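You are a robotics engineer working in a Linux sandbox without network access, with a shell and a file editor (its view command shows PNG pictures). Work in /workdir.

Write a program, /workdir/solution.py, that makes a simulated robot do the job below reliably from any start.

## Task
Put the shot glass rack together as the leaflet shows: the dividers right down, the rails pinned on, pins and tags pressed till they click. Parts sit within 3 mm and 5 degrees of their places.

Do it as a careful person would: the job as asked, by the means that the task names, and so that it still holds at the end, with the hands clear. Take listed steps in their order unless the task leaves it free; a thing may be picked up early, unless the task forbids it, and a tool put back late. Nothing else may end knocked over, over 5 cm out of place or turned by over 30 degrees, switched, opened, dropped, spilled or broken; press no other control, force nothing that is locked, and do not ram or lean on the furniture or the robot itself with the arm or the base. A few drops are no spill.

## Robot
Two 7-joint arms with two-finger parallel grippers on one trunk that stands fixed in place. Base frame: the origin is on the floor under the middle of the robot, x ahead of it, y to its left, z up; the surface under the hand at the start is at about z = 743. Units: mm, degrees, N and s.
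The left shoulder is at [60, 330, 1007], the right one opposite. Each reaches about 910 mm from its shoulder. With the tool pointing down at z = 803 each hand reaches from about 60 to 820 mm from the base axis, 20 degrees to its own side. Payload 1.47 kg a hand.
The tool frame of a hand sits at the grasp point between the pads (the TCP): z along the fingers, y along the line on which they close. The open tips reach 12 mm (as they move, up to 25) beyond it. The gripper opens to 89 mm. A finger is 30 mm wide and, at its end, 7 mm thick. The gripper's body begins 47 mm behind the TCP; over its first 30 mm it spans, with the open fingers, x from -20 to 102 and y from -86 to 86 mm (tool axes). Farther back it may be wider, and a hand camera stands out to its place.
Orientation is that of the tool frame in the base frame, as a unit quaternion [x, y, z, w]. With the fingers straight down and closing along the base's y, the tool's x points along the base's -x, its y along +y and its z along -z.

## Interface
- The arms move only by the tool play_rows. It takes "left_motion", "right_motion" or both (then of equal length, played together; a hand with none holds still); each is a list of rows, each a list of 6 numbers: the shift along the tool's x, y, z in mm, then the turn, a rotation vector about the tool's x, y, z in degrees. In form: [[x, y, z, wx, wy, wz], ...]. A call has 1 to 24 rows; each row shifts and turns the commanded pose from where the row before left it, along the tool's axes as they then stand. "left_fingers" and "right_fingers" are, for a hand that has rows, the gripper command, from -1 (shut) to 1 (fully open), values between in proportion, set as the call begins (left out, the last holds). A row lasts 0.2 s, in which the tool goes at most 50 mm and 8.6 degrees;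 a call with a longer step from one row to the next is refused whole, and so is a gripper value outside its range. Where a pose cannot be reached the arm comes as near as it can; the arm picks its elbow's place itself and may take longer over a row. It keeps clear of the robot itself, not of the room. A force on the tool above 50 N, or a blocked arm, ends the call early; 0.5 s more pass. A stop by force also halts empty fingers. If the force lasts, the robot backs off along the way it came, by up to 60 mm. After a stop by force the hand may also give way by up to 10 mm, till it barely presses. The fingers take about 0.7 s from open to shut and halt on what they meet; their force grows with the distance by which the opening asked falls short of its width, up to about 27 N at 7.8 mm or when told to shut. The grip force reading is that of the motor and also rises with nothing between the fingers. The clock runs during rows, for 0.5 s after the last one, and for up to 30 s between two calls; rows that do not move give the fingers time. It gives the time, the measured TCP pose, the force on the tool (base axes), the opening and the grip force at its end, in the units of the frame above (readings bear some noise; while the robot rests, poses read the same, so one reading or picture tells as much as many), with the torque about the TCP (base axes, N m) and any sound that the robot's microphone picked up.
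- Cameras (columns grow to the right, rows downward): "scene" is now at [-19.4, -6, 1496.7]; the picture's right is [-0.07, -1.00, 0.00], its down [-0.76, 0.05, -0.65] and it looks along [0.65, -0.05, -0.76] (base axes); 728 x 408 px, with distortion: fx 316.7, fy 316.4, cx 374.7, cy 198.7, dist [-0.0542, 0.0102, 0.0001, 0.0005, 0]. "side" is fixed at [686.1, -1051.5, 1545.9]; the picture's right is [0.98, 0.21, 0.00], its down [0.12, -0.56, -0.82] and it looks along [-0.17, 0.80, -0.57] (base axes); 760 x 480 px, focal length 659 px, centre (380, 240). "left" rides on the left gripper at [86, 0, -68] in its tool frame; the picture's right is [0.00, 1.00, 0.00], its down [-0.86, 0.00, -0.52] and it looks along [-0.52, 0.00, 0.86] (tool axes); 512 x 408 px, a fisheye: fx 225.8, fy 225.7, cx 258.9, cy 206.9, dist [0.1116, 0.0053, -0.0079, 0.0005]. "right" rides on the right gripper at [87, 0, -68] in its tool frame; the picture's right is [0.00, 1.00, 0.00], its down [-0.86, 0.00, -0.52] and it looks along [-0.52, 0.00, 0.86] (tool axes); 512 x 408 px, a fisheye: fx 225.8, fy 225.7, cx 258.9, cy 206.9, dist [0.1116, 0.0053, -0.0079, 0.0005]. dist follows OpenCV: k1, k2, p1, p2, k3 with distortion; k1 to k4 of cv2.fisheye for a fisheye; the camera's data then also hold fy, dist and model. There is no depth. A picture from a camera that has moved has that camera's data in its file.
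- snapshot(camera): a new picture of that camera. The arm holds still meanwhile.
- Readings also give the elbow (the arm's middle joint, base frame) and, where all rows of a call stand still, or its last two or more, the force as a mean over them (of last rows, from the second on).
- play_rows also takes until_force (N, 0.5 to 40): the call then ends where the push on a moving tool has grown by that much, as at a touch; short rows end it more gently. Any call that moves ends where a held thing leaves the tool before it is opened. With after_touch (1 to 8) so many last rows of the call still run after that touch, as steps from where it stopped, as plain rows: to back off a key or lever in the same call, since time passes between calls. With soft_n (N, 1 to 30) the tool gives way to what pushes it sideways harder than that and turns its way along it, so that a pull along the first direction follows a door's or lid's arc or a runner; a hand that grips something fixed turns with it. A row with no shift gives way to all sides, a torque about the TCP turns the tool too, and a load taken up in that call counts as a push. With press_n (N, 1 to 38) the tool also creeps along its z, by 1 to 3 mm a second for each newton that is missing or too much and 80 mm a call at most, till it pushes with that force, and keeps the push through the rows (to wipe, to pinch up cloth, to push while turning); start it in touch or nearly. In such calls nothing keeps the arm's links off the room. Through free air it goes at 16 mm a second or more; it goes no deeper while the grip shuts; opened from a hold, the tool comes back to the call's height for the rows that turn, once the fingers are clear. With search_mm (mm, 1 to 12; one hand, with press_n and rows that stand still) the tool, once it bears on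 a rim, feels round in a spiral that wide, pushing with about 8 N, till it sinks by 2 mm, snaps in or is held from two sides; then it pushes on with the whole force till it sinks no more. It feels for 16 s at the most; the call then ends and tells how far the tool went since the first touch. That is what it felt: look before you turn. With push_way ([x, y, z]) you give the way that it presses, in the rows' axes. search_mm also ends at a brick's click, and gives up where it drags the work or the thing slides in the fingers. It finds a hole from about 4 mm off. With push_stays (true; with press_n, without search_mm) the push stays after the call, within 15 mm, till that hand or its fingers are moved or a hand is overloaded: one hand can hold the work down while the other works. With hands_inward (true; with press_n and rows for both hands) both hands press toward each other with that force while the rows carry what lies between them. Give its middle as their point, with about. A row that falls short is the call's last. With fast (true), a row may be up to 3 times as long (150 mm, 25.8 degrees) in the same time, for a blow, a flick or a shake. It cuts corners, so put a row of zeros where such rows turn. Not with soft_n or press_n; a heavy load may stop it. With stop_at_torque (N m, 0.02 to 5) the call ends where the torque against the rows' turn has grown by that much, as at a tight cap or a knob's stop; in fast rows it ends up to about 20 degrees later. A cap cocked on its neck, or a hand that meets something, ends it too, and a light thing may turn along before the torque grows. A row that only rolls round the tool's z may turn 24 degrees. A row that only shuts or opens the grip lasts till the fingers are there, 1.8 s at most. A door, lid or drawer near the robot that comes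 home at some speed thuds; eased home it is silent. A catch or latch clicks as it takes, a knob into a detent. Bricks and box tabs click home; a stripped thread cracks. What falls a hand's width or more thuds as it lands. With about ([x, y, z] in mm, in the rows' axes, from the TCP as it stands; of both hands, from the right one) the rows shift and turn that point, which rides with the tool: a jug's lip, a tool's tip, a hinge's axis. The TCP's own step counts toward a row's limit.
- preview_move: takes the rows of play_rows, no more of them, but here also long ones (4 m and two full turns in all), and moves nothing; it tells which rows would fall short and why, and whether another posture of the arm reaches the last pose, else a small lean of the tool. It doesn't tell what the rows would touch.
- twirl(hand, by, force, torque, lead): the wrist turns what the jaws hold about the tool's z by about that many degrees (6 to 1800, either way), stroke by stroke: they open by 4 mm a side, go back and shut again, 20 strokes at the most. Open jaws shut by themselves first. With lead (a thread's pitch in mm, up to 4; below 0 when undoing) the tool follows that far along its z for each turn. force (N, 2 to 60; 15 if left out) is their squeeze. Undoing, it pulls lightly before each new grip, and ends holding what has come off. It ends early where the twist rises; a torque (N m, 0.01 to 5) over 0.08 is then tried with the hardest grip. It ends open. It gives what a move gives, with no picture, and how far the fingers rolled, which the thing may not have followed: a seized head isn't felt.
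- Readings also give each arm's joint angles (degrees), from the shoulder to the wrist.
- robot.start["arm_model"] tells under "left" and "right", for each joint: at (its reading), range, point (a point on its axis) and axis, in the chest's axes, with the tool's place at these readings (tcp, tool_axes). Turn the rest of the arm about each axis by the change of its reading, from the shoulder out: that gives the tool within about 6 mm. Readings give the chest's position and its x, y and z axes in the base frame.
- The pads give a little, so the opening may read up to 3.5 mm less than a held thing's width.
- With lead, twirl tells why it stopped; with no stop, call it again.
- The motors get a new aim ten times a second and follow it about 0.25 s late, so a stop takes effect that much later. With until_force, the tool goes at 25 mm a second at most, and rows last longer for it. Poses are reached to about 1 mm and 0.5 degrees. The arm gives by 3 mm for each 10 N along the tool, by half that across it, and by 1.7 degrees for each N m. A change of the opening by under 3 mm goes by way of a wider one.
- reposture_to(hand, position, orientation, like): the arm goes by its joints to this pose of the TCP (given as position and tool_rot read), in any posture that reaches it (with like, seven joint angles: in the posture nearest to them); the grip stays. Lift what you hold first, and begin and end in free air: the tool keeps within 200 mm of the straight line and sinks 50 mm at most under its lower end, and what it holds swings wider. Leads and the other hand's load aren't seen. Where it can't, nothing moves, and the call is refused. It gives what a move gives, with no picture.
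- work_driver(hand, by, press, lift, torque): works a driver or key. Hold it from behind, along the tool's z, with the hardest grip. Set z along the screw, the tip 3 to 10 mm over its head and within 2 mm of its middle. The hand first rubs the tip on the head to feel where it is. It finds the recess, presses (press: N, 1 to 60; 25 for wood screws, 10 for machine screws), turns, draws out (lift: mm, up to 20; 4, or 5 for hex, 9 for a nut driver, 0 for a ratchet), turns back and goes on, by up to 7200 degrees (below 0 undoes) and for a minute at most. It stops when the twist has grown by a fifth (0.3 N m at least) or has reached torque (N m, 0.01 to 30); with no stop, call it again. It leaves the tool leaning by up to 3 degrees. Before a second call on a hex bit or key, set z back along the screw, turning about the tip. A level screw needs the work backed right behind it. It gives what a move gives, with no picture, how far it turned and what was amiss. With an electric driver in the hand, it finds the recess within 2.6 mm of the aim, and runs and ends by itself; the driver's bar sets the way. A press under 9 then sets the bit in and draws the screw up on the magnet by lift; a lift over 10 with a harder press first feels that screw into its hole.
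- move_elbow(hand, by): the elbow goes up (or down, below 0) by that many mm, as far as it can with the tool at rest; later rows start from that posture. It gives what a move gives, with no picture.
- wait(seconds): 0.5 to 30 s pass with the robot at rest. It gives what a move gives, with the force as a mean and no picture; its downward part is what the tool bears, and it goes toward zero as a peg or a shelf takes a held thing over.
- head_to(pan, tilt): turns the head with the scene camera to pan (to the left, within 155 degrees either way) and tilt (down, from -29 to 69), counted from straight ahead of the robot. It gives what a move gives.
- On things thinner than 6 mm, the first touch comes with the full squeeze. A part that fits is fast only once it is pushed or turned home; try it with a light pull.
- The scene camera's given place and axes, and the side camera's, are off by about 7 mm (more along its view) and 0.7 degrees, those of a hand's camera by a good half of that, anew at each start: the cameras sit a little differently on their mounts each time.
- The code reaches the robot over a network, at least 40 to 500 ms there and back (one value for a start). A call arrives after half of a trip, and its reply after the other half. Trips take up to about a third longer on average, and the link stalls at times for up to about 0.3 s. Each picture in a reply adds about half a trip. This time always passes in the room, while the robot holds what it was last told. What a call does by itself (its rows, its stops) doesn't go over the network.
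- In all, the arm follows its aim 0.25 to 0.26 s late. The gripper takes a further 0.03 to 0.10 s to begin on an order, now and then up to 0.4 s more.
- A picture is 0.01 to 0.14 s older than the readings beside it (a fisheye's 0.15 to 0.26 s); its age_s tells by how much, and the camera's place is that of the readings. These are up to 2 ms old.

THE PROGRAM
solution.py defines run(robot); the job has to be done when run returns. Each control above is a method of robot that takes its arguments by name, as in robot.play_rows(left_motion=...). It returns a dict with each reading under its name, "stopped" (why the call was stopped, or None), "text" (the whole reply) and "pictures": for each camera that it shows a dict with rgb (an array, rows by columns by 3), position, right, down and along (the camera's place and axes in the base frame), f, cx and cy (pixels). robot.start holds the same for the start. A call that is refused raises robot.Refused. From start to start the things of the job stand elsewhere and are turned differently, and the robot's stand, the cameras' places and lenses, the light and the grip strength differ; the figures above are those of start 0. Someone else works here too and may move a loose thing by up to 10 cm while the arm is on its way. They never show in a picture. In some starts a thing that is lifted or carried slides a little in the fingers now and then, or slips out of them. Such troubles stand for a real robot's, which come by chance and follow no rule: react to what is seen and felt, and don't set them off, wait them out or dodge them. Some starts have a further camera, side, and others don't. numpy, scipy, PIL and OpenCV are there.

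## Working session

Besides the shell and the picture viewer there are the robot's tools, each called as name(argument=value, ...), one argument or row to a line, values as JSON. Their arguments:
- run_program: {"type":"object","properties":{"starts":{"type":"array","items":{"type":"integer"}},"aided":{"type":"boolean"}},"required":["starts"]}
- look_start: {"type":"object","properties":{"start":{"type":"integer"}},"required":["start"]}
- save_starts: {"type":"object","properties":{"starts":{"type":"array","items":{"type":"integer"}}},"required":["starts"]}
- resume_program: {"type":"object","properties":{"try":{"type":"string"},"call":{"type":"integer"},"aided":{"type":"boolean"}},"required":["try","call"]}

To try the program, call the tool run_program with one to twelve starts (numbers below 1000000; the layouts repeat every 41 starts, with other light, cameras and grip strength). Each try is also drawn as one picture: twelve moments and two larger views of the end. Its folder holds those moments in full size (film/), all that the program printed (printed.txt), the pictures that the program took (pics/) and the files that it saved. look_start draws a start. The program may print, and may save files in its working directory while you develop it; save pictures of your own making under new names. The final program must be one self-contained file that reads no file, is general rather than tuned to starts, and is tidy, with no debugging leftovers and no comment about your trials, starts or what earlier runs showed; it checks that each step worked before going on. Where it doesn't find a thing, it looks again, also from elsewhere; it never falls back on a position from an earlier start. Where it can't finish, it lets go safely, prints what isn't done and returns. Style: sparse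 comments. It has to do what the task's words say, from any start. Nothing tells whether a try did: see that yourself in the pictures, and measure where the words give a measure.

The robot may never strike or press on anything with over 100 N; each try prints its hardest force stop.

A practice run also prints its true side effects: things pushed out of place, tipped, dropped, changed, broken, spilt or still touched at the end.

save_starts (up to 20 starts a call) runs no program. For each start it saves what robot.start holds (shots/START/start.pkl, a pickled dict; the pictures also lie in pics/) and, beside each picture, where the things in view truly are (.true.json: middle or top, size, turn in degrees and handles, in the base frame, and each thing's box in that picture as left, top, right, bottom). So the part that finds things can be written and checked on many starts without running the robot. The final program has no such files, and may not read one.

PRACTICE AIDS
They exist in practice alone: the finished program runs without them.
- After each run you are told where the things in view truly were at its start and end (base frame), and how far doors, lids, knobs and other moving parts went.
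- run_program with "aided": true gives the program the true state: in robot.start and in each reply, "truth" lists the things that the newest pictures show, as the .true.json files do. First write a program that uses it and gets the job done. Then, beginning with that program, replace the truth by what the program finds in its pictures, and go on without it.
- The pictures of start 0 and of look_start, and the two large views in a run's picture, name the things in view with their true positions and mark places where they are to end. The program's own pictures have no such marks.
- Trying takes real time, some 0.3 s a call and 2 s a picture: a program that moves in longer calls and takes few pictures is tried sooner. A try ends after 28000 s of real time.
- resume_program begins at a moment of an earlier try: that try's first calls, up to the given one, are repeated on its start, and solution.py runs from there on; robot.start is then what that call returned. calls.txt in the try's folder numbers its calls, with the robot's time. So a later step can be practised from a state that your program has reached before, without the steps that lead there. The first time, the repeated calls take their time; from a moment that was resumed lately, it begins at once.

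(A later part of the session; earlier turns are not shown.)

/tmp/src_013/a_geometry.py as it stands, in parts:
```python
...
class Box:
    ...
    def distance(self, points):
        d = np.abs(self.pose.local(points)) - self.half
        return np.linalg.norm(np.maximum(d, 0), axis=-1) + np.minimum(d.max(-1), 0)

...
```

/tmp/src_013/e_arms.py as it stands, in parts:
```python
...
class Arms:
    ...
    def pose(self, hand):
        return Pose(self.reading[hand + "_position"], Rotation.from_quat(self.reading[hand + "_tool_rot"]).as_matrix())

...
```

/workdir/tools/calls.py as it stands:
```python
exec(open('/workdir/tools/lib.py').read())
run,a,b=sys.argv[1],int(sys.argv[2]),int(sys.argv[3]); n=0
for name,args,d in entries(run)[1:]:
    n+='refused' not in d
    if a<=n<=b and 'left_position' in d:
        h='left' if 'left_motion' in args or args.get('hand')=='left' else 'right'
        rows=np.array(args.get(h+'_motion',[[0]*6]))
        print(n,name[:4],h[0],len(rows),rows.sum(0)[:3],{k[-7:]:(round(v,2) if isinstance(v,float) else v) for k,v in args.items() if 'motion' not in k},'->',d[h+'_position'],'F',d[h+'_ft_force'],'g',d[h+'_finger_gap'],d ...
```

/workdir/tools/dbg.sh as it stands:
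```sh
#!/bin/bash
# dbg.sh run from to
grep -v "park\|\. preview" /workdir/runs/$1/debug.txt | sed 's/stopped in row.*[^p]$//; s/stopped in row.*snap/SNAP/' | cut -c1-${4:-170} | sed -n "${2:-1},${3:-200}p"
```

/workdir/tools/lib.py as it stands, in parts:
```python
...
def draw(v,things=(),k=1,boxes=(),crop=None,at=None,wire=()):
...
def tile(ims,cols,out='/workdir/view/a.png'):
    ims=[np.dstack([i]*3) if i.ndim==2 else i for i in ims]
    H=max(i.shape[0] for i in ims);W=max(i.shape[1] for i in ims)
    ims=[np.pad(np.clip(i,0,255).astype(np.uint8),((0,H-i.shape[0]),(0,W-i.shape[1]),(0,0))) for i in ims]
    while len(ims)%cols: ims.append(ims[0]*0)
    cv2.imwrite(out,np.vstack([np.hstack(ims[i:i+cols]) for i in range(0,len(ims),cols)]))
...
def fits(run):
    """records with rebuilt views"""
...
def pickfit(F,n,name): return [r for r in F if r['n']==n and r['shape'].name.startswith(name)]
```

run_program(
  starts=[1,4,7,8,11,15,16,17,22,32,35,37],
  aided=true,
)

```text
start 1: the program ran to its end; ended at 1207 s after 674 calls; force stops 0; side effects: none; picture: runs/013_start1/film.png
truly, at the start (base frame, mm): shot glass rack middle [610.0, 115.0, 773.0], turned -99.0 degrees; long divider middle [619.0, 295.0, 770.0], turned 0.0 degrees; long divider middle [619.0, 331.0, 770.0], turned 0.0 degrees; short divider middle [619.0, 367.0, 770.0], turned 0.0 degrees; short divider middle [619.0, 403.0, 770.0], turned 0.0 degrees; short divider middle [619.0, 439.0, 770.0], turned 0.0 degrees; top rail middle [626.0, -60.0, 749.0], turned -2.0 degrees; top rail middle [628.0, -121.0, 749.0], turned -4.0 degrees; push pin middle [507.0, -192.0, 752.0], turned -80.0 degrees; push pin middle [593.0, -235.0, 749.0], turned 82.0 degrees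; push pin middle [609.0, -165.0, 763.0], turned -90.0 degrees; push pin middle [648.0, -195.0, 752.0], turned -105.0 degrees; rack tag middle [793.0, -121.0, 752.0], turned 109.0 degrees; rack tag middle [671.0, -235.0, 752.0], turned -77.0 degrees; wash jet middle [574.0, -350.0, 750.0], turned -90.0 degrees; wash jet middle [626.0, -350.0, 750.0], turned -90.0 degrees
truly, at the end (base frame, mm): shot glass rack middle [366.0, 2.0, 770.0], turned -90.0 degrees; long divider middle [396.0, 2.0, 772.0], turned -90.0 degrees; long divider middle [335.0, 2.0, 772.0], turned -90.0 degrees; short divider middle [365.0, -57.0, 772.0], turned 0.0 degrees; short divider middle [365.0, 63.0, 772.0], turned 180.0 degrees; short divider middle [366.0, 3.0, 772.0], turned 0.0 degrees; top rail middle [450.0, 3.0, 806.0], turned 90.0 degrees; top rail middle [281.0, 2.0, 806.0], turned 90.0 degrees; push pin middle [281.0, -112.0, 806.0], turned -170.0 degrees; push pin middle [281.0, 117.0, 806.0], turned -52.0 degrees; push pin middle [450.0, -112.0, 806.0], turned -1.0 degrees; push pin middle [450.0, 117.0, 805.0], turned 170.0 degrees; rack tag middle [366.0, 124.0, 799.0], turned 90.0 degrees; rack tag middle [365.0, -120.0, 799.0], turned -90.0 degrees; wide wash arm middle [504.0, -435.0, 756.0], turned -90.0 degrees; wash jet middle [574.0, -405.0, 750.0], turned -90.0 degrees
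Trying again: the short divider slipped from the left hand.
Trying again: the pin slipped from the right hand.
Trying again: it found no way there; nothing moved.
The rack is together.
END calls 673 pics 130 clock 1207 real 2047 cpu 204

start 4: the program ran to its end; ended at 1289 s after 722 calls; force stops 0; side effects: none; picture: runs/013_start4/film.png
truly, at the start (base frame, mm): shot glass rack middle [613.0, -58.0, 773.0], turned -83.0 degrees; long divider middle [619.0, 95.0, 770.0], turned 0.0 degrees; long divider middle [619.0, 131.0, 770.0], turned 0.0 degrees; short divider middle [664.0, 167.0, 770.0], turned 0.0 degrees; short divider middle [619.0, 203.0, 770.0], turned 0.0 degrees; short divider middle [619.0, 239.0, 770.0], turned 0.0 degrees; top rail middle [620.0, -255.0, 749.0], turned -3.0 degrees; top rail middle [620.0, -323.0, 749.0], turned -1.0 degrees; push pin middle [550.0, -394.0, 752.0], turned -73.0 degrees; push pin middle [593.0, -431.0, 752.0], turned 179.0 degrees; push pin middle [726.0, -456.0, 747.0], turned -62.0 degrees; push pin middle [689.0, -376.0, 752.0], turned 21.0 degrees; rack tag middle [771.0, -354.0, 755.0], turned 28.0 degrees; rack tag middle [774.0, -446.0, 752.0], turned -161.0 degrees
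truly, at the end (base frame, mm): shot glass rack middle [364.0, -3.0, 770.0], turned -88.0 degrees; long divider middle [394.0, -2.0, 772.0], turned 92.0 degrees; long divider middle [334.0, -3.0, 772.0], turned -89.0 degrees; short divider middle [362.0, 57.0, 772.0], turned 1.0 degrees; short divider middle [365.0, -63.0, 772.0], turned 2.0 degrees; short divider middle [364.0, -3.0, 772.0], turned 1.0 degrees; top rail middle [448.0, -1.0, 806.0], turned 92.0 degrees; top rail middle [279.0, -5.0, 806.0], turned 92.0 degrees; push pin middle [282.0, -119.0, 806.0], turned -167.0 degrees; push pin middle [451.0, -115.0, 806.0], turned 2.0 degrees; push pin middle [445.0, 114.0, 806.0], turned -142.0 degrees; push pin middle [276.0, 110.0, 806.0], turned -50.0 degrees; rack tag middle [361.0, 119.0, 799.0], turned -89.0 degrees; rack tag middle [367.0, -124.0, 799.0], turned 92.0 degrees; drip dish middle [419.0, 515.0, 751.0], turned -90.0 degrees; barrel seal middle [429.0, 600.0, 753.0], turned -90.0 degrees
Trying again: the grasp missed the pin.
Trying again: the grasp missed the pin.
The rack is together.
END calls 722 pics 143 clock 1289 real 2055 cpu 160

start 7: the program ran to its end; ended at 1176 s after 666 calls; force stops 0; side effects: none; picture: runs/013_start7/film.png
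truly, at the start (base frame, mm): shot glass rack middle [619.0, 117.0, 773.0], turned -73.0 degrees; long divider middle [619.0, 295.0, 770.0], turned 0.0 degrees; long divider middle [619.0, 331.0, 770.0], turned 0.0 degrees; short divider middle [619.0, 367.0, 770.0], turned 0.0 degrees; short divider middle [662.0, 402.0, 771.0], turned 8.0 degrees; short divider middle [619.0, 439.0, 770.0], turned 0.0 degrees; top rail middle [619.0, -55.0, 749.0], turned 0.0 degrees; top rail middle [621.0, -125.0, 749.0], turned -1.0 degrees; push pin middle [498.0, -240.0, 749.0], turned 134.0 degrees; push pin middle [534.0, -241.0, 749.0], turned -4.0 degrees; push pin middle [577.0, -190.0, 752.0], turned -78.0 degrees; push pin middle [658.0, -251.0, 749.0], turned 179.0 degrees; rack tag middle [753.0, -190.0, 755.0], turned -98.0 degrees; rack tag middle [768.0, -250.0, 745.0], turned 85.0 degrees
truly, at the end (base frame, mm): shot glass rack middle [365.0, -2.0, 770.0], turned -90.0 degrees; long divider middle [395.0, -2.0, 772.0], turned -90.0 degrees; long divider middle [335.0, -2.0, 772.0], turned -90.0 degrees; short divider middle [364.0, 58.0, 772.0], turned 0.0 degrees; short divider middle [365.0, -62.0, 772.0], turned 0.0 degrees; short divider middle [365.0, -2.0, 772.0], turned 0.0 degrees; top rail middle [449.0, -2.0, 806.0], turned 90.0 degrees; top rail middle [280.0, -2.0, 806.0], turned 90.0 degrees; push pin middle [281.0, -117.0, 806.0], turned 78.0 degrees; push pin middle [449.0, 113.0, 806.0], turned 108.0 degrees; push pin middle [280.0, 112.0, 806.0], turned 57.0 degrees; push pin middle [450.0, -116.0, 806.0], turned 175.0 degrees; rack tag middle [365.0, 120.0, 799.0], turned 90.0 degrees; rack tag middle [365.0, -124.0, 799.0], turned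 -90.0 degrees; wide wash arm middle [504.0, -435.0, 756.0], turned -90.0 degrees; wash jet middle [574.0, -405.0, 750.0], turned -90.0 degrees
Trying again: the pin slipped from the right hand.
Trying again: the tag slipped from the right hand.
The rack is together.
END calls 666 pics 128 clock 1176 real 1950 cpu 150

start 8: the program ran to its end; ended at 1172 s after 692 calls; force stops 0; side effects: none; picture: runs/013_start8/film.png
truly, at the start (base frame, mm): shot glass rack middle [584.0, 9.0, 773.0], turned 77.0 degrees; long divider middle [619.0, 195.0, 770.0], turned 0.0 degrees; long divider middle [619.0, 231.0, 770.0], turned 0.0 degrees; short divider middle [619.0, 267.0, 770.0], turned 0.0 degrees; short divider middle [619.0, 303.0, 770.0], turned 0.0 degrees; short divider middle [619.0, 339.0, 770.0], turned 0.0 degrees; top rail middle [619.0, -155.0, 749.0], turned 0.0 degrees; top rail middle [619.0, -207.0, 749.0], turned 0.0 degrees; push pin middle [519.0, -291.0, 752.0], turned 76.0 degrees; push pin middle [558.0, -234.0, 754.0], turned -7.0 degrees; push pin middle [602.0, -288.0, 752.0], turned -82.0 degrees; push pin middle [664.0, -375.0, 752.0], turned -10.0 degrees; rack tag middle [816.0, -303.0, 752.0], turned 146.0 degrees; rack tag middle [738.0, -343.0, 745.0], turned -119.0 degrees; wash jet middle [574.0, -450.0, 750.0], turned -90.0 degrees
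truly, at the end (base frame, mm): shot glass rack middle [362.0, -6.0, 770.0], turned 91.0 degrees; long divider middle [392.0, -6.0, 772.0], turned 91.0 degrees; long divider middle [332.0, -6.0, 772.0], turned -89.0 degrees; short divider middle [361.0, 54.0, 772.0], turned 0.0 degrees; short divider middle [363.0, -66.0, 772.0], turned 1.0 degrees; short divider middle [362.0, -6.0, 772.0], turned 1.0 degrees; top rail middle [278.0, -6.0, 806.0], turned 90.0 degrees; top rail middle [447.0, -5.0, 806.0], turned 90.0 degrees; push pin middle [279.0, -121.0, 806.0], turned 76.0 degrees; push pin middle [445.0, 109.0, 806.0], turned -9.0 degrees; push pin middle [276.0, 108.0, 805.0], turned 161.0 degrees; push pin middle [448.0, -120.0, 806.0], turned 95.0 degrees; rack tag middle [363.0, -128.0, 799.0], turned -89.0 degrees; rack tag middle [361.0, 116.0, 799.0], turned 91.0 degrees; wide wash arm middle [504.0, -535.0, 756.0], turned -90.0 degrees; wash jet middle [574.0, -450.0, 750.0], turned -90.0 degrees
Trying again: the views of the rack do not agree.
The rack is together.
END calls 692 pics 136 clock 1172 real 1843 cpu 149

start 11: the program ran to its end; ended at 1315 s after 725 calls; force stops 0; side effects: none; picture: runs/013_start11/film.png
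truly, at the start (base frame, mm): shot glass rack middle [601.0, -63.0, 773.0], turned 6.0 degrees; long divider middle [608.0, 62.0, 767.0], turned -3.0 degrees; long divider middle [619.0, 131.0, 770.0], turned 0.0 degrees; short divider middle [619.0, 167.0, 770.0], turned 0.0 degrees; short divider middle [619.0, 203.0, 770.0], turned 0.0 degrees; short divider middle [630.0, 239.0, 770.0], turned 0.0 degrees; top rail middle [615.0, -256.0, 749.0], turned -5.0 degrees; top rail middle [609.0, -304.0, 749.0], turned 0.0 degrees; push pin middle [507.0, -453.0, 747.0], turned 111.0 degrees; push pin middle [550.0, -393.0, 750.0], turned -86.0 degrees; push pin middle [656.0, -410.0, 752.0], turned 75.0 degrees; push pin middle [655.0, -345.0, 763.0], turned 37.0 degrees; rack tag middle [831.0, -422.0, 752.0], turned 31.0 degrees; rack tag middle [707.0, -452.0, 752.0], turned 96.0 degrees; wash jet middle [574.0, -550.0, 750.0], turned -90.0 degrees; wash jet middle [626.0, -550.0, 750.0], turned -90.0 degrees
truly, at the end (base frame, mm): shot glass rack middle [358.0, -1.0, 770.0], turned 91.0 degrees; long divider middle [388.0, -1.0, 772.0], turned -89.0 degrees; long divider middle [328.0, -1.0, 772.0], turned -89.0 degrees; short divider middle [358.0, 59.0, 772.0], turned 1.0 degrees; short divider middle [358.0, -1.0, 772.0], turned 1.0 degrees; short divider middle [359.0, -61.0, 772.0], turned 1.0 degrees; top rail middle [274.0, -2.0, 806.0], turned 91.0 degrees; top rail middle [443.0, 0.0, 806.0], turned 91.0 degrees; push pin middle [441.0, 114.0, 806.0], turned -5.0 degrees; push pin middle [272.0, 112.0, 806.0], turned 149.0 degrees; push pin middle [275.0, -117.0, 806.0], turned -146.0 degrees; push pin middle [444.0, -114.0, 806.0], turned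 -144.0 degrees; rack tag middle [357.0, 121.0, 799.0], turned -89.0 degrees; rack tag middle [360.0, -123.0, 799.0], turned 90.0 degrees; drip dish middle [419.0, 515.0, 751.0], turned -90.0 degrees; barrel seal middle [429.0, 600.0, 753.0], turned -90.0 degrees
Trying again: the grasp missed the long divider.
Trying again: the long divider did not go in.
Trying again: the grasp missed the pin.
Trying again: the pin slipped from the right hand.
Trying again: the pin slipped from the right hand.
Trying again: the tag slipped from the right hand.
The rack is together.
END calls 725 pics 133 clock 1315 real 2082 cpu 183

start 15: the program ran to its end; ended at 1096 s after 585 calls; force stops 1, the hardest at 50 N; side effects: none; picture: runs/013_start15/film.png
truly, at the start (base frame, mm): shot glass rack middle [663.0, -11.0, 773.0], turned -176.0 degrees; long divider middle [669.0, 145.0, 770.0], turned 0.0 degrees; long divider middle [669.0, 181.0, 770.0], turned 0.0 degrees; short divider middle [669.0, 217.0, 770.0], turned 0.0 degrees; short divider middle [669.0, 253.0, 770.0], turned 0.0 degrees; short divider middle [669.0, 289.0, 770.0], turned 0.0 degrees; top rail middle [682.0, -213.0, 749.0], turned 1.0 degrees; top rail middle [672.0, -284.0, 749.0], turned -4.0 degrees; push pin middle [561.0, -345.0, 752.0], turned 82.0 degrees; push pin middle [594.0, -366.0, 750.0], turned -52.0 degrees; push pin middle [652.0, -372.0, 752.0], turned -94.0 degrees; push pin middle [758.0, -356.0, 752.0], turned -90.0 degrees; rack tag middle [863.0, -312.0, 752.0], turned -98.0 degrees; rack tag middle [807.0, -343.0, 755.0], turned 28.0 degrees; drip dish middle [469.0, 565.0, 751.0], turned -90.0 degrees; barrel seal middle [479.0, 650.0,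 753.0], turned -90.0 degrees
truly, at the end (base frame, mm): shot glass rack middle [410.0, 0.0, 770.0], turned -89.0 degrees; long divider middle [440.0, 1.0, 772.0], turned 91.0 degrees; long divider middle [380.0, -1.0, 772.0], turned -89.0 degrees; short divider middle [408.0, 60.0, 772.0], turned 1.0 degrees; short divider middle [411.0, -60.0, 772.0], turned 1.0 degrees; short divider middle [410.0, 0.0, 772.0], turned 1.0 degrees; top rail middle [494.0, 4.0, 806.0], turned 91.0 degrees; top rail middle [672.0, -284.0, 749.0], turned -4.0 degrees; push pin middle [561.0, -345.0, 752.0], turned 82.0 degrees; push pin middle [594.0, -366.0, 750.0], turned -52.0 degrees; push pin middle [652.0, -372.0, 752.0], turned -94.0 degrees; push pin middle [758.0, -356.0, 752.0], turned -90.0 degrees; rack tag middle [863.0, -312.0, 752.0], turned -98.0 degrees; rack tag middle [807.0, -343.0, 755.0], turned 28.0 degrees; drip dish middle [469.0, 565.0, 751.0], turned -90.0 degrees; wide wash arm middle [554.0, -585.0, 756.0], turned -90.0 degrees
Trying again: the grasp missed the rail.
Trying again: the grasp missed the rail.
Trying again: the grasp missed the rail.
Trying again: the grasp missed the rail.
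Trying again: the grasp missed the rail.
Trying again: the grasp missed the rail.
Trying again: the grasp missed the rail.
Trying again: the grasp missed the rail.
Trying again: the grasp missed the rail.
Trying again: the grasp missed the rail.
Trying again: the grasp missed the rail.
Trying again: the grasp missed the rail.
Not finished: a step keeps failing. Not done: 1 x rail, 4 x pin, 2 x tag.
END calls 585 pics 137 clock 1096 real 1623 cpu 188

start 16: the program ran to its end; ended at 1371 s after 696 calls; force stops 0; side effects: none; picture: runs/013_start16/film.png
truly, at the start (base frame, mm): shot glass rack middle [594.0, 20.0, 773.0], turned 26.0 degrees; long divider middle [619.0, 195.0, 770.0], turned 0.0 degrees; long divider middle [619.0, 231.0, 770.0], turned 0.0 degrees; short divider middle [619.0, 267.0, 770.0], turned 0.0 degrees; short divider middle [619.0, 303.0, 770.0], turned 0.0 degrees; short divider middle [619.0, 339.0, 770.0], turned 0.0 degrees; top rail middle [620.0, -169.0, 749.0], turned 1.0 degrees; top rail middle [619.0, -207.0, 749.0], turned 0.0 degrees; push pin middle [477.0, -276.0, 752.0], turned 168.0 degrees; push pin middle [562.0, -317.0, 752.0], turned -29.0 degrees; push pin middle [624.0, -318.0, 752.0], turned -156.0 degrees; push pin middle [673.0, -289.0, 752.0], turned 88.0 degrees; rack tag middle [801.0, -258.0, 752.0], turned 108.0 degrees; rack tag middle [739.0, -368.0, 755.0], turned -68.0 degrees; wash jet middle [574.0, -450.0, 750.0], turned -90.0 degrees; wash jet middle [626.0, -450.0, 750.0], turned -90.0 degrees
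truly, at the end (base frame, mm): shot glass rack middle [363.0, -1.0, 770.0], turned 90.0 degrees; long divider middle [393.0, -1.0, 772.0], turned 90.0 degrees; long divider middle [333.0, -1.0, 772.0], turned -90.0 degrees; short divider middle [363.0, -61.0, 772.0], turned 0.0 degrees; short divider middle [363.0, 60.0, 772.0], turned 0.0 degrees; short divider middle [363.0, -1.0, 772.0], turned 0.0 degrees; top rail middle [278.0, 0.0, 806.0], turned 90.0 degrees; top rail middle [447.0, -1.0, 806.0], turned 90.0 degrees; push pin middle [448.0, 113.0, 806.0], turned 92.0 degrees; push pin middle [278.0, -115.0, 805.0], turned 174.0 degrees; push pin middle [447.0, -115.0, 806.0], turned 178.0 degrees; push pin middle [279.0, 114.0, 806.0], turned -2.0 degrees; rack tag middle [363.0, 121.0, 799.0], turned 90.0 degrees; rack tag middle [362.0, -123.0, 799.0], turned -90.0 degrees; wide wash arm middle [504.0, -535.0, 756.0], turned -90.0 degrees; wash jet middle [574.0, -450.0, 750.0], turned -90.0 degrees
Trying again: the long divider slipped from the left hand.
Trying again: the short divider slipped from the left hand.
The rack is together.
END calls 696 pics 151 clock 1371 real 2233 cpu 311

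start 17: the program ran to its end; ended at 1323 s after 627 calls; force stops 0; side effects: none; picture: runs/013_start17/film.png
truly, at the start (base frame, mm): shot glass rack middle [652.0, -53.0, 773.0], turned -9.0 degrees; long divider middle [669.0, 95.0, 770.0], turned 0.0 degrees; long divider middle [669.0, 131.0, 770.0], turned 0.0 degrees; short divider middle [669.0, 167.0, 770.0], turned 0.0 degrees; short divider middle [669.0, 203.0, 770.0], turned 0.0 degrees; short divider middle [669.0, 239.0, 770.0], turned 0.0 degrees; top rail middle [662.0, -232.0, 749.0], turned -3.0 degrees; top rail middle [676.0, -306.0, 749.0], turned -3.0 degrees; push pin middle [556.0, -454.0, 749.0], turned -29.0 degrees; push pin middle [612.0, -404.0, 752.0], turned 105.0 degrees; push pin middle [668.0, -410.0, 752.0], turned -146.0 degrees; push pin middle [747.0, -412.0, 752.0], turned -139.0 degrees; rack tag middle [805.0, -359.0, 755.0], turned -68.0 degrees; rack tag middle [843.0, -395.0, 752.0], turned 0.0 degrees; wash jet middle [624.0, -550.0, 750.0], turned -90.0 degrees; wash jet middle [676.0, -550.0, 750.0], turned -90.0 degrees
truly, at the end (base frame, mm): shot glass rack middle [410.0, -1.0, 770.0], turned -90.0 degrees; long divider middle [440.0, -1.0, 772.0], turned -90.0 degrees; long divider middle [380.0, -1.0, 772.0], turned -90.0 degrees; short divider middle [410.0, 59.0, 772.0], turned 0.0 degrees; short divider middle [411.0, -60.0, 772.0], turned 0.0 degrees; short divider middle [410.0, -1.0, 772.0], turned 0.0 degrees; top rail middle [495.0, 0.0, 806.0], turned 90.0 degrees; top rail middle [326.0, -2.0, 806.0], turned 90.0 degrees; push pin middle [327.0, -116.0, 806.0], turned 73.0 degrees; push pin middle [494.0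, 114.0, 806.0], turned -2.0 degrees; push pin middle [496.0, -115.0, 806.0], turned -3.0 degrees; push pin middle [325.0, 113.0, 806.0], turned 9.0 degrees; rack tag middle [409.0, 121.0, 799.0], turned -88.0 degrees; rack tag middle [411.0, -123.0, 799.0], turned 91.0 degrees; drip dish middle [469.0, 515.0, 751.0], turned -90.0 degrees; barrel seal middle [479.0, 600.0, 753.0], turned -90.0 degrees
Trying again: the grasp missed the pin.
The rack is together.
END calls 627 pics 114 clock 1323 real 1957 cpu 120

start 22: the program ran to its end; ended at 1457 s after 752 calls; force stops 0; side effects: none; picture: runs/013_start22/film.png
truly, at the start (base frame, mm): shot glass rack middle [617.0, 65.0, 773.0], turned -7.0 degrees; long divider middle [619.0, 195.0, 770.0], turned 0.0 degrees; long divider middle [619.0, 231.0, 770.0], turned 0.0 degrees; short divider middle [619.0, 267.0, 770.0], turned 0.0 degrees; short divider middle [619.0, 303.0, 770.0], turned 0.0 degrees; short divider middle [619.0, 339.0, 770.0], turned 0.0 degrees; top rail middle [611.0, -119.0, 749.0], turned 164.0 degrees; top rail middle [617.0, -214.0, 749.0], turned -1.0 degrees; push pin middle [530.0, -346.0, 747.0], turned 118.0 degrees; push pin middle [559.0, -265.0, 763.0], turned -90.0 degrees; push pin middle [604.0, -300.0, 752.0], turned 14.0 degrees; push pin middle [685.0, -289.0, 752.0], turned -90.0 degrees; rack tag middle [792.0, -207.0, 745.0], turned 29.0 degrees; rack tag middle [797.0, -329.0, 752.0], turned -32.0 degrees; wash jet middle [574.0, -450.0, 750.0], turned -90.0 degrees; wash jet middle [626.0, -450.0, 750.0], turned -90.0 degrees
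truly, at the end (base frame, mm): shot glass rack middle [362.0, 3.0, 770.0], turned -90.0 degrees; long divider middle [392.0, 3.0, 772.0], turned -90.0 degrees; long divider middle [332.0, 3.0, 772.0], turned -90.0 degrees; short divider middle [363.0, 63.0, 772.0], turned 0.0 degrees; short divider middle [362.0, -57.0, 772.0], turned 0.0 degrees; short divider middle [362.0, 3.0, 772.0], turned 0.0 degrees; top rail middle [447.0, 3.0, 806.0], turned -90.0 degrees; top rail middle [277.0, 3.0, 806.0], turned 90.0 degrees; push pin middle [447.0, 117.0, 806.0], turned 36.0 degrees; push pin middle [278.0, 118.0, 806.0], turned -73.0 degrees; push pin middle [446.0, -112.0, 806.0], turned -170.0 degrees; push pin middle [277.0, -112.0, 806.0], turned 59.0 degrees; rack tag middle [362.0, 125.0, 799.0], turned -90.0 degrees; rack tag middle [362.0, -119.0, 799.0], turned 90.0 degrees; wide wash arm middle [504.0, -535.0, 756.0], turned -90.0 degrees; wash jet middle [574.0, -450.0, 750.0], turned -90.0 degrees
Trying again: the grasp missed the rail.
Trying again: the pin slipped from the right hand.
Trying again: the pin slipped from the right hand.
Trying again: the pin slipped from the right hand.
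The rack is together.
END calls 752 pics 143 clock 1457 real 2177 cpu 165

start 32: the program ran to its end; ended at 1104 s after 598 calls; force stops 0; side effects: none; picture: runs/013_start32/film.png
truly, at the start (base frame, mm): shot glass rack middle [635.0, 16.0, 773.0], turned -88.0 degrees; long divider middle [677.0, 178.0, 770.0], turned 2.0 degrees; long divider middle [669.0, 231.0, 770.0], turned 0.0 degrees; short divider middle [669.0, 267.0, 770.0], turned 0.0 degrees; short divider middle [669.0, 303.0, 770.0], turned 0.0 degrees; short divider middle [669.0, 339.0, 770.0], turned 0.0 degrees; top rail middle [660.0, -144.0, 749.0], turned 1.0 degrees; top rail middle [658.0, -203.0, 749.0], turned 10.0 degrees; push pin middle [541.0, -337.0, 749.0], turned 62.0 degrees; push pin middle [630.0, -314.0, 752.0], turned 74.0 degrees; push pin middle [616.0, -367.0, 752.0], turned 28.0 degrees; push pin middle [728.0, -296.0, 752.0], turned 106.0 degrees; rack tag middle [836.0, -229.0, 752.0], turned 10.0 degrees; rack tag middle [808.0, -329.0, 755.0], turned 15.0 degrees; barrel seal middle [479.0, 700.0, 753.0], turned -90.0 degrees; drip dish middle [469.0, 615.0, 751.0], turned -90.0 degrees
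truly, at the end (base frame, mm): shot glass rack middle [411.0, -1.0, 770.0], turned -90.0 degrees; long divider middle [441.0, -2.0, 772.0], turned -90.0 degrees; long divider middle [381.0, -1.0, 772.0], turned -90.0 degrees; short divider middle [411.0, 59.0, 772.0], turned 0.0 degrees; short divider middle [411.0, -1.0, 772.0], turned 180.0 degrees; short divider middle [411.0, -61.0, 772.0], turned 0.0 degrees; top rail middle [326.0, -1.0, 806.0], turned 90.0 degrees; top rail middle [495.0, -2.0, 806.0], turned 90.0 degrees; push pin middle [495.0, -116.0, 806.0], turned 0.0 degrees; push pin middle [326.0, -115.0, 806.0], turned 91.0 degrees; push pin middle [495.0, 113.0, 806.0], turned 180.0 degrees; push pin middle [327.0, 113.0, 806.0], turned 92.0 degrees; rack tag middle [411.0, 121.0, 799.0], turned -91.0 degrees; rack tag middle [410.0, -123.0, 799.0], turned 90.0 degrees; wide wash arm middle [554.0, -535.0, 756.0], turned -90.0 degrees; drip dish middle [469.0, 615.0, 751.0], turned -90.0 degrees
The rack is together.
END calls 598 pics 110 clock 1104 real 1717 cpu 110

start 35: the program ran to its end; ended at 1351 s after 634 calls; force stops 0; side effects: none; picture: runs/013_start35/film.png
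truly, at the start (base frame, mm): shot glass rack middle [616.0, 49.0, 773.0], turned 90.0 degrees; long divider middle [619.0, 195.0, 770.0], turned 0.0 degrees; long divider middle [619.0, 231.0, 770.0], turned 0.0 degrees; short divider middle [619.0, 267.0, 770.0], turned 0.0 degrees; short divider middle [619.0, 303.0, 770.0], turned 0.0 degrees; short divider middle [619.0, 339.0, 770.0], turned 0.0 degrees; top rail middle [605.0, -110.0, 749.0], turned -4.0 degrees; top rail middle [627.0, -185.0, 749.0], turned 0.0 degrees; push pin middle [496.0, -353.0, 747.0], turned 73.0 degrees; push pin middle [645.0, -352.0, 747.0], turned -111.0 degrees; push pin middle [642.0, -208.0, 761.0], turned -57.0 degrees; push pin middle [751.0, -278.0, 752.0], turned 135.0 degrees; rack tag middle [826.0, -221.0, 752.0], turned 72.0 degrees; rack tag middle [797.0, -347.0, 752.0], turned 71.0 degrees; wash jet middle [574.0, -450.0, 750.0], turned -90.0 degrees; wash jet middle [626.0, -450.0, 750.0], turned -90.0 degrees
truly, at the end (base frame, mm): shot glass rack middle [361.0, -3.0, 770.0], turned 89.0 degrees; long divider middle [391.0, -3.0, 772.0], turned 89.0 degrees; long divider middle [331.0, -3.0, 772.0], turned -91.0 degrees; short divider middle [362.0, 57.0, 772.0], turned -1.0 degrees; short divider middle [361.0, -3.0, 772.0], turned -1.0 degrees; short divider middle [361.0, -63.0, 772.0], turned -1.0 degrees; top rail middle [445.0, -4.0, 806.0], turned 89.0 degrees; top rail middle [277.0, -2.0, 806.0], turned 89.0 degrees; push pin middle [275.0, -116.0, 806.0], turned 3.0 degrees; push pin middle [444.0, -118.0, 806.0], turned 167.0 degrees; push pin middle [447.0, 110.0, 806.0], turned 86.0 degrees; push pin middle [278.0, 113.0, 806.0], turned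 177.0 degrees; rack tag middle [363.0, 119.0, 799.0], turned 90.0 degrees; rack tag middle [359.0, -125.0, 799.0], turned 89.0 degrees; wide wash arm middle [504.0, -535.0, 756.0], turned -90.0 degrees; wash jet middle [574.0, -450.0, 750.0], turned -90.0 degrees
Trying again: the grasp missed the pin.
Trying again: the grasp missed the pin.
The rack is together.
END calls 634 pics 122 clock 1351 real 2023 cpu 165

start 37: the program ran to its end; ended at 989 s after 573 calls; force stops 0; side effects: none; picture: runs/013_start37/film.png
truly, at the start (base frame, mm): shot glass rack middle [578.0, 53.0, 773.0], turned -10.0 degrees; long divider middle [635.0, 220.0, 770.0], turned 0.0 degrees; long divider middle [619.0, 281.0, 770.0], turned 0.0 degrees; short divider middle [619.0, 317.0, 770.0], turned 0.0 degrees; short divider middle [619.0, 353.0, 770.0], turned 0.0 degrees; short divider middle [619.0, 389.0, 770.0], turned 0.0 degrees; top rail middle [605.0, -108.0, 749.0], turned 0.0 degrees; top rail middle [626.0, -179.0, 749.0], turned 1.0 degrees; push pin middle [428.0, -269.0, 749.0], turned 58.0 degrees; push pin middle [522.0, -297.0, 748.0], turned 171.0 degrees; push pin middle [543.0, -313.0, 749.0], turned 174.0 degrees; push pin middle [639.0, -297.0, 747.0], turned -93.0 degrees; rack tag middle [731.0, -294.0, 752.0], turned -3.0 degrees; rack tag middle [693.0, -338.0, 755.0], turned -137.0 degrees; wash jet middle [574.0, -400.0, 750.0], turned -90.0 degrees; wash jet middle [626.0, -400.0, 750.0], turned -90.0 degrees
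truly, at the end (base frame, mm): shot glass rack middle [363.0, -5.0, 770.0], turned -90.0 degrees; long divider middle [393.0, -5.0, 772.0], turned -90.0 degrees; long divider middle [333.0, -5.0, 772.0], turned -90.0 degrees; short divider middle [363.0, -66.0, 772.0], turned 0.0 degrees; short divider middle [363.0, -6.0, 772.0], turned 0.0 degrees; short divider middle [362.0, 54.0, 772.0], turned 0.0 degrees; top rail middle [447.0, -5.0, 806.0], turned 90.0 degrees; top rail middle [278.0, -5.0, 806.0], turned 90.0 degrees; push pin middle [448.0, -120.0, 806.0], turned -1.0 degrees; push pin middle [278.0, 109.0, 806.0], turned -174.0 degrees; push pin middle [447.0, 109.0, 806.0], turned -9.0 degrees; push pin middle [279.0, -120.0, 806.0], turned 7.0 degrees; rack tag middle [362.0, 117.0, 799.0], turned 90.0 degrees; rack tag middle [363.0, -127.0, 799.0], turned 90.0 degrees; wide wash arm middle [504.0, -485.0, 756.0], turned -90.0 degrees; wash jet middle [574.0, -455.0, 750.0], turned -90.0 degrees
Trying again: the grasp missed the rail.
Trying again: the grasp missed the rail.
The rack is together.
END calls 573 pics 118 clock 989 real 1721 cpu 147
```

```bash
cd /workdir && cp -r src /tmp/src_013; tools/dbg.sh 013_start15 1 2000 165 | awk '/FILL 6/{f=1} f' | grep -v "search\|  rail q\|FILL" | head -60
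```

```text
[#274 p56 522s]  choose rail [ 672.7 -284.4  749. ] right FIT w 19 gap 24 aside 0 lean 0 yaw 176 cost 13.6
[#277 p57 528s]     recheck rail q0.98 [ 673.  -284.2  749. ] yaw 175.9 tilt 0.1 | err [ 1. -0.  0.] y-4 t0 moved [ 0.3  0.2  0.  -0.  -0.   0.1] 0s
   . #279 right [573.4, -277.8, 787.4] F [0.1, 0.2, 0.5] gap 24.2 
[#279 p57 533s]     feel right False rest [ -0.2   0.7 -10.1] F [0.1, 0.2, 0.5]
[#290 p60 546s] PRINT Trying again: the grasp missed the rail.
[#290 p60 546s]  choose rail [ 672.8 -284.6  749.1] right FIT w 19 gap 24 aside 0 lean 15 yaw 176 cost 19.1
[#299 p63 563s]  choose rail [ 672.8 -284.5  749.2] right FIT w 19 gap 24 aside 0 lean 15 yaw 176 cost 18.8
[#303 p64 571s]     recheck rail q0.99 [ 672.6 -284.4  749.2] yaw 175.9 tilt 0.1 | err [ 1. -0.  0.] y-4 t0 moved [-0.2  0.1  0.   0.   0.1  0.1] 0s
   . #305 right [563.2, -276.8, 787.2] F [-0.1, 0.1, -0.1] gap 23.8 
[#305 p64 576s]     feel right False rest [  1.9   0.1 -10. ] F [-0.1, 0.1, -0.1]
[#316 p67 590s] PRINT Trying again: the grasp missed the rail.
[#316 p67 590s]  choose rail [ 672.9 -284.4  749.1] right FIT w 19 gap 24 aside 0 lean 15 yaw 176 cost 23.3
[#325 p70 605s]  choose rail [ 672.5 -284.5  749.1] right FIT w 19 gap 24 aside 0 lean 15 yaw 176 cost 23.7
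[#325 p70 605s]  shoved False
[#329 p71 620s]     recheck rail q0.99 [ 673.  -284.3  749.1] yaw 175.9 tilt 0.1 | err [ 1. -0.  0.] y-4 t0 moved [ 0.4  0.2  0.  -0.  -0.  -0. ] 0s
   . #332 right [564.3, -276.9, 787.2] F [-0.5, 0.1, 1.7] gap 23.7 
[#332 p71 626s]     feel right False rest [  1.2   0.4 -10. ] F [-0.5, 0.1, 1.7]
[#343 p74 639s] PRINT Trying again: the grasp missed the rail.
[#343 p74 639s]  choose rail [ 672.8 -284.4  749. ] right FIT w 19 gap 24 aside 0 lean 15 yaw 176 cost 27.9
[#352 p77 656s]  choose rail [ 672.7 -284.5  748.9] right FIT w 19 gap 24 aside 0 lean 15 yaw 176 cost 28.0
[#352 p77 656s]  shoved False
[#356 p78 670s]     recheck rail q0.99 [ 672.8 -284.4  748.9] yaw 175.9 tilt 0.1 | err [ 1. -0. -0.] y-4 t0 moved [ 0.2  0.1  0.  -0.  -0.   0. ] 0s
   . #359 right [563.6, -276.7, 787.3] F [-0.2, 0.7, 0.2] gap 23.5 
[#359 p78 675s]     feel right False rest [  1.7   0.  -10.1] F [-0.2, 0.7, 0.2]
[#370 p81 689s] PRINT Trying again: the grasp missed the rail.
[#370 p81 689s]  choose rail [ 672.6 -284.6  748.8] right FIT w 19 gap 24 aside 0 lean 15 yaw 176 cost 32.9
[#379 p84 705s]  choose rail [ 672.7 -284.5  749.1] right FIT w 19 gap 24 aside 0 lean 15 yaw 176 cost 32.6
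[#379 p84 705s]  shoved False
[#383 p85 720s]     recheck rail q0.99 [ 672.8 -284.3  749.1] yaw 175.9 tilt 0.1 | err [ 1. -0.  0.] y-4 t0 moved [ 0.1  0.2  0.  -0.  -0.   0. ] 0s
   . #386 right [563.7, -276.5, 787.2] F [-0.1, 0.9, 0.1] gap 24.7 
[#386 p85 726s]     feel right False rest [  1.6  -0.1 -10. ] F [-0.1, 0.9, 0.1]
[#397 p88 740s] PRINT Trying again: the grasp missed the rail.
[#397 p88 740s]  choose rail [ 672.9 -284.7  748.7] right FIT w 19 gap 24 aside 0 lean 15 yaw 176 cost 37.8
[#406 p91 756s]  choose rail [ 672.6 -284.5  748.8] right FIT w 19 gap 24 aside 0 lean 15 yaw 176 cost 37.0
[#406 p91 756s]  shoved False
[#410 p92 770s]     recheck rail q0.99 [ 672.9 -284.5  748.8] yaw 175.9 tilt 0.1 | err [ 1. -0. -0.] y-4 t0 moved [ 0.3  0.   0.  -0.  -0.   0. ] 0s
   . #412 right [562.4, -275.6, 787.2] F [0.4, -0.7, -0.3] gap 23.7 
[#412 p92 774s]     feel right False rest [  3.   -1.1 -10. ] F [0.4, -0.7, -0.3]
[#423 p95 788s] PRINT Trying again: the grasp missed the rail.
[#423 p95 788s]  choose rail [ 672.8 -284.7  749.1] right FIT w 19 gap 24 aside 0 lean 15 yaw 176 cost 41.8
[#432 p98 804s]  choose rail [ 672.7 -284.6  749.2] right FIT w 19 gap 24 aside 0 lean 15 yaw 176 cost 41.7
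[#432 p98 804s]  shoved False
[#436 p99 819s]     recheck rail q0.99 [ 673.  -284.4  749.2] yaw 175.9 tilt 0.1 | err [ 1. -0.  0.] y-4 t0 moved [ 0.3  0.2 -0.  -0.  -0.1 -0. ] 0s
   . #439 right [563.5, -276.9, 787.1] F [0.8, -0.2, 0.4] gap 24.4 
[#439 p99 824s]     feel right False rest [ 2.   0.3 -9.9] F [0.8, -0.2, 0.4]
[#450 p102 838s] PRINT Trying again: the grasp missed the rail.
[#450 p102 838s]  choose rail [ 672.7 -284.5  749.1] right FIT w 19 gap 24 aside 0 lean 15 yaw 176 cost 45.9
[#459 p105 855s]  choose rail [ 672.8 -284.5  749. ] right FIT w 19 gap 24 aside 0 lean 15 yaw 176 cost 46.1
[#459 p105 855s]  shoved False
[#463 p106 869s]     recheck rail q0.99 [ 672.7 -284.3  749.1] yaw 175.9 tilt 0.1 | err [ 1. -0.  0.] y-4 t0 moved [-0.1  0.3  0.  -0.   0.   0. ] 0s
   . #465 right [564.4, -275.9, 787.0] F [-0.2, 0.0, 0.7] gap 24.4 
[#465 p106 873s]     feel right False rest [ 0.8 -0.6 -9.9] F [-0.2, 0.0, 0.7]
[#476 p109 887s] PRINT Trying again: the grasp missed the rail.
[#476 p109 887s]  choose rail [ 672.7 -284.5  749.1] right FIT w 19 gap 24 aside 0 lean 15 yaw 176 cost 50.4
[#485 p112 904s]  choose rail [ 672.8 -284.6  749.2] right FIT w 19 gap 24 aside 0 lean 15 yaw 176 cost 50.7
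[#485 p112 904s]  shoved False
[#489 p113 919s]     recheck rail q0.99 [ 673.1 -284.4  749.3] yaw 175.9 tilt 0.1 | err [ 1. -0.  0.] y-4 t0 moved [ 0.3  0.2  0.  -0.  -0.  -0. ] 0s
   . #491 right [564.4, -276.1, 787.3] F [0.3, 0.5, -0.4] gap 23.4 
[#491 p113 923s]     feel right False rest [  1.2  -0.5 -10.1] F [0.3, 0.5, -0.4]
[#502 p116 937s] PRINT Trying again: the grasp missed the rail.
```

```bash
cd /workdir && for s in 37 22; do echo == $s; tools/dbg.sh 013_start$s 1 2000 165 | grep -v "search\|  rail q\|FILL" | grep -B7 "missed the rail"; done
```

```text
== 37
[#272 p56 470s]     locate_rack rack q0.91 [360.3  -2.1 740.2] yaw 90.1 tilt 0.0 | err [ 0. -0.  0.] y-90 t0 moved [ 0.3 -0.1  0.2  0.  -0.  -0. ] 0s
[#272 p56 470s]     misplacement rail q0.98 [445.7  -1.8 805.7] yaw 90.3 tilt 0.1 | err [ 1.  0. -0.] y90 t0 moved [ 0.3 -0.4 -0.5  0.  -0.1  0.2] 0s
[#272 p56 470s]  choose rail [ 627.3 -179.   749.4] right FIT w 19 gap 29 aside 0 lean 0 yaw -179 cost 7.1
[#275 p57 476s]     recheck rail q0.96 [ 626.7 -179.1  749.3] yaw -178.6 tilt 0.3 | err [ 1. -0.  0.] y1 t0 moved [-0.6 -0.1 -0.1  0.  -0.3  0.1] 0s
[#277 p57 480s]     feel right True rest [-0.1 -0.3 -0.7] F [-0.7, -0.8, 2.4]
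   . #278 right [701.6, -177.3, 777.9] F [-0.4, 0.3, 1.9] gap 29.3 
[#278 p57 482s]     feel right False rest [ 0.1 -0.1 -5.7] F [-0.4, 0.3, 1.9]
[#289 p60 494s] PRINT Trying again: the grasp missed the rail.
[#289 p60 494s]  choose rail [ 627.2 -179.1  749. ] right FIT w 19 gap 29 aside 0 lean 0 yaw -179 cost 9.8
[#293 p61 504s]     recheck rail q0.97 [ 626.4 -179.4  749. ] yaw -178.7 tilt 0.1 | err [ 0. -0.  0.] y1 t0 moved [-0.8 -0.3 -0.   0.  -0.3  0.1] 0s
   . #295 right [726.3, -176.8, 778.2] F [-0.1, -0.3, 1.1] gap 28.4 
[#295 p61 508s]     feel right False rest [ 0.1 -0.3 -1.4] F [-0.1, -0.3, 1.1]
[#307 p64 522s] PRINT Trying again: the grasp missed the rail.
== 22
[#269 p52 522s]     feel right False rest [-0.4  0.9 -4.7] F [-0.8, 0.5, 1.0]
[#273 p54 526s]     locate_rack rack q0.86 [360.5   1.4 740.2] yaw 89.8 tilt 0.0 | err [0. 0. 0.] y-90 t0 moved [-0.1 -0.   0.2 -0.   0.  -0. ] 0s
[#273 p54 526s]     misplacement rail q0.95 [445.4   0.1 806.4] yaw 89.8 tilt 0.4 | err [1. 0. 0.] y-90 t0 moved [-1.1  0.   0.2  0.4 -0.1 -0.1] 0s
[#273 p54 526s]  choose rail [ 618.  -213.9  749.4] right FIT w 19 gap 35 aside 0 lean 0 yaw 179 cost 3.6
[#276 p55 531s]     recheck rail q0.98 [ 617.4 -214.   749.3] yaw 178.6 tilt 0.3 | err [0. 0. 0.] y-1 t0 moved [-0.5 -0.  -0.1 -0.  -0.2  0. ] 0s
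   . #279 right [617.5, -214.2, 779.6] F [-0.2, -0.4, 0.6] gap 35.2 
[#279 p55 538s]     feel right False rest [-0.1  0.1 -2.1] F [-0.2, -0.4, 0.6]
[#290 p58 553s] PRINT Trying again: the grasp missed the rail.
```

```bash
cd /workdir && tools/dbg.sh 013_start22 1 2000 165 | grep -B3 -A7 "missed the rail"; python3 tools/calls.py 013_start22 277 281; python3 tools/calls.py 013_start37 276 280;  python3 tools/calls.py 013_start15 278 280; python3 - <<'E'
exec(open('tools/lib.py').read())
ims=[]
for run,n in (('013_start15',277),('013_start37',275),('013_start22',276)):
    F=fits(run); r=pickfit(F,n,'rail')[0]; v=r['views'][0]
    im=draw(v,r['result'],3,wire=[b for b in r['boxes'] if b.distance(r['thing'].pose.p)<110]+v.grippers[:2]+v.grippers[4:6])
    ims.append(im[450:1100,450:1150])
tile(ims,3)
E
```

```text
[#279 p55 538s]     feel right False rest [-0.1  0.1 -2.1] F [-0.2, -0.4, 0.6]
[#290 p58 553s]   search rail 1 1s
[#290 p58 553s]       rail q0.92 [ 570.1 -233.3  749.1] yaw -0.5 tilt 0.1 | err [1. 1. 0.] y-1 t0
[#290 p58 553s] PRINT Trying again: the grasp missed the rail.
[#290 p58 553s] FILL 6 rail
[#290 p58 553s]  choose rail [ 570.1 -233.3  749.1] right FIT w 19 gap 35 aside 0 lean 0 yaw 179 cost 4.4
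[#294 p59 562s]     recheck rail q0.96 [ 570.3 -233.1  749.1] yaw -0.5 tilt 0.2 | err [1. 1. 0.] y-1 t0 moved [ 0.2  0.2 -0.1  0.  -0.2  0. ] 0s
[#297 p59 568s]     feel right True rest [ 0.7 -0.7  1.5] F [0.3, 0.0, -0.5]
[#298 p59 570s]     feel right True rest [-0.1 -0.  -0.1] F [0.6, -0.6, 0.2]
[#303 p59 578s]  picked True gap 18.7
[#311 p61 592s]   watch {'left': (array([169.,  -1., 931.]), 0), 'right': (array([277., -98., 854.]), -90)}
277 play r 5 [-1.2 -2.3 28.9] {} -> [616.0, -213.5, 797.8] F [-0.9, -0.4, 0.0] g 35.2 0.1  
278 play r 3 [ 1.4  0.7 -0.7] {} -> [617.4, -214.3, 799.0] F [0.2, -0.1, -0.4] g 35.2 0.0  
279 play r 10 [ 0.  -0.1 21.5] {'l_force': 4} -> [617.5, -214.2, 779.6] F [-0.2, -0.4, 0.6] g 35.2 0.1 stopped in row 10 (right hand): the force on the tool change 
280 play r 3 [0. 0. 0.] {'fingers': -0.21} -> [617.5, -214.1, 779.6] F [-0.6, -1.1, 1.5] g 35.2 0.1  
281 play r 6 [ -0.  -0. -55.] {} -> [617.7, -215.2, 834.5] F [-0.2, -0.7, -0.1] g 35.2 0.0  
276 play r 5 [-0.1 -0.3 30.4] {} -> [702.2, -177.4, 797.9] F [0.4, 0.5, 0.0] g 29.3 0.1  
277 play r 10 [-0.6  0.1 20.7] {'l_force': 4} -> [701.8, -177.2, 777.9] F [-0.7, -0.8, 2.4] g 29.3 0.0  
278 play r 6 [-0.1  0.2  5.7] {'l_force': 4} -> [701.6, -177.3, 777.9] F [-0.4, 0.3, 1.9] g 29.3 0.1 stopped in row 4 (right hand): the force on the tool changed 
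279 play r 3 [0. 0. 0.] {'fingers': -0.35} -> [701.8, -177.1, 777.9] F [0.9, 0.5, 0.8] g 29.3 0.3  
280 play r 6 [ -0.  -0. -55.] {} -> [701.4, -177.0, 833.3] F [1.0, -0.8, -0.1] g 29.3 0.0  
278 play r 5 [-0.1  1.7 28.7] {} -> [572.9, -277.5, 798.0] F [-0.1, -0.5, -0.5] g 24.2 0.1  
279 play r 10 [ 0.3 -0.5 20.7] {'l_force': 4} -> [573.4, -277.8, 787.4] F [0.1, 0.2, 0.5] g 24.2 0.1 stopped in row 7 (right hand): the force on the tool changed 
280 play r 3 [0. 0. 0.] {'fingers': -0.46} -> [573.5, -277.8, 787.4] F [0.6, -0.4, 0.6] g 24.2 0.1  
```

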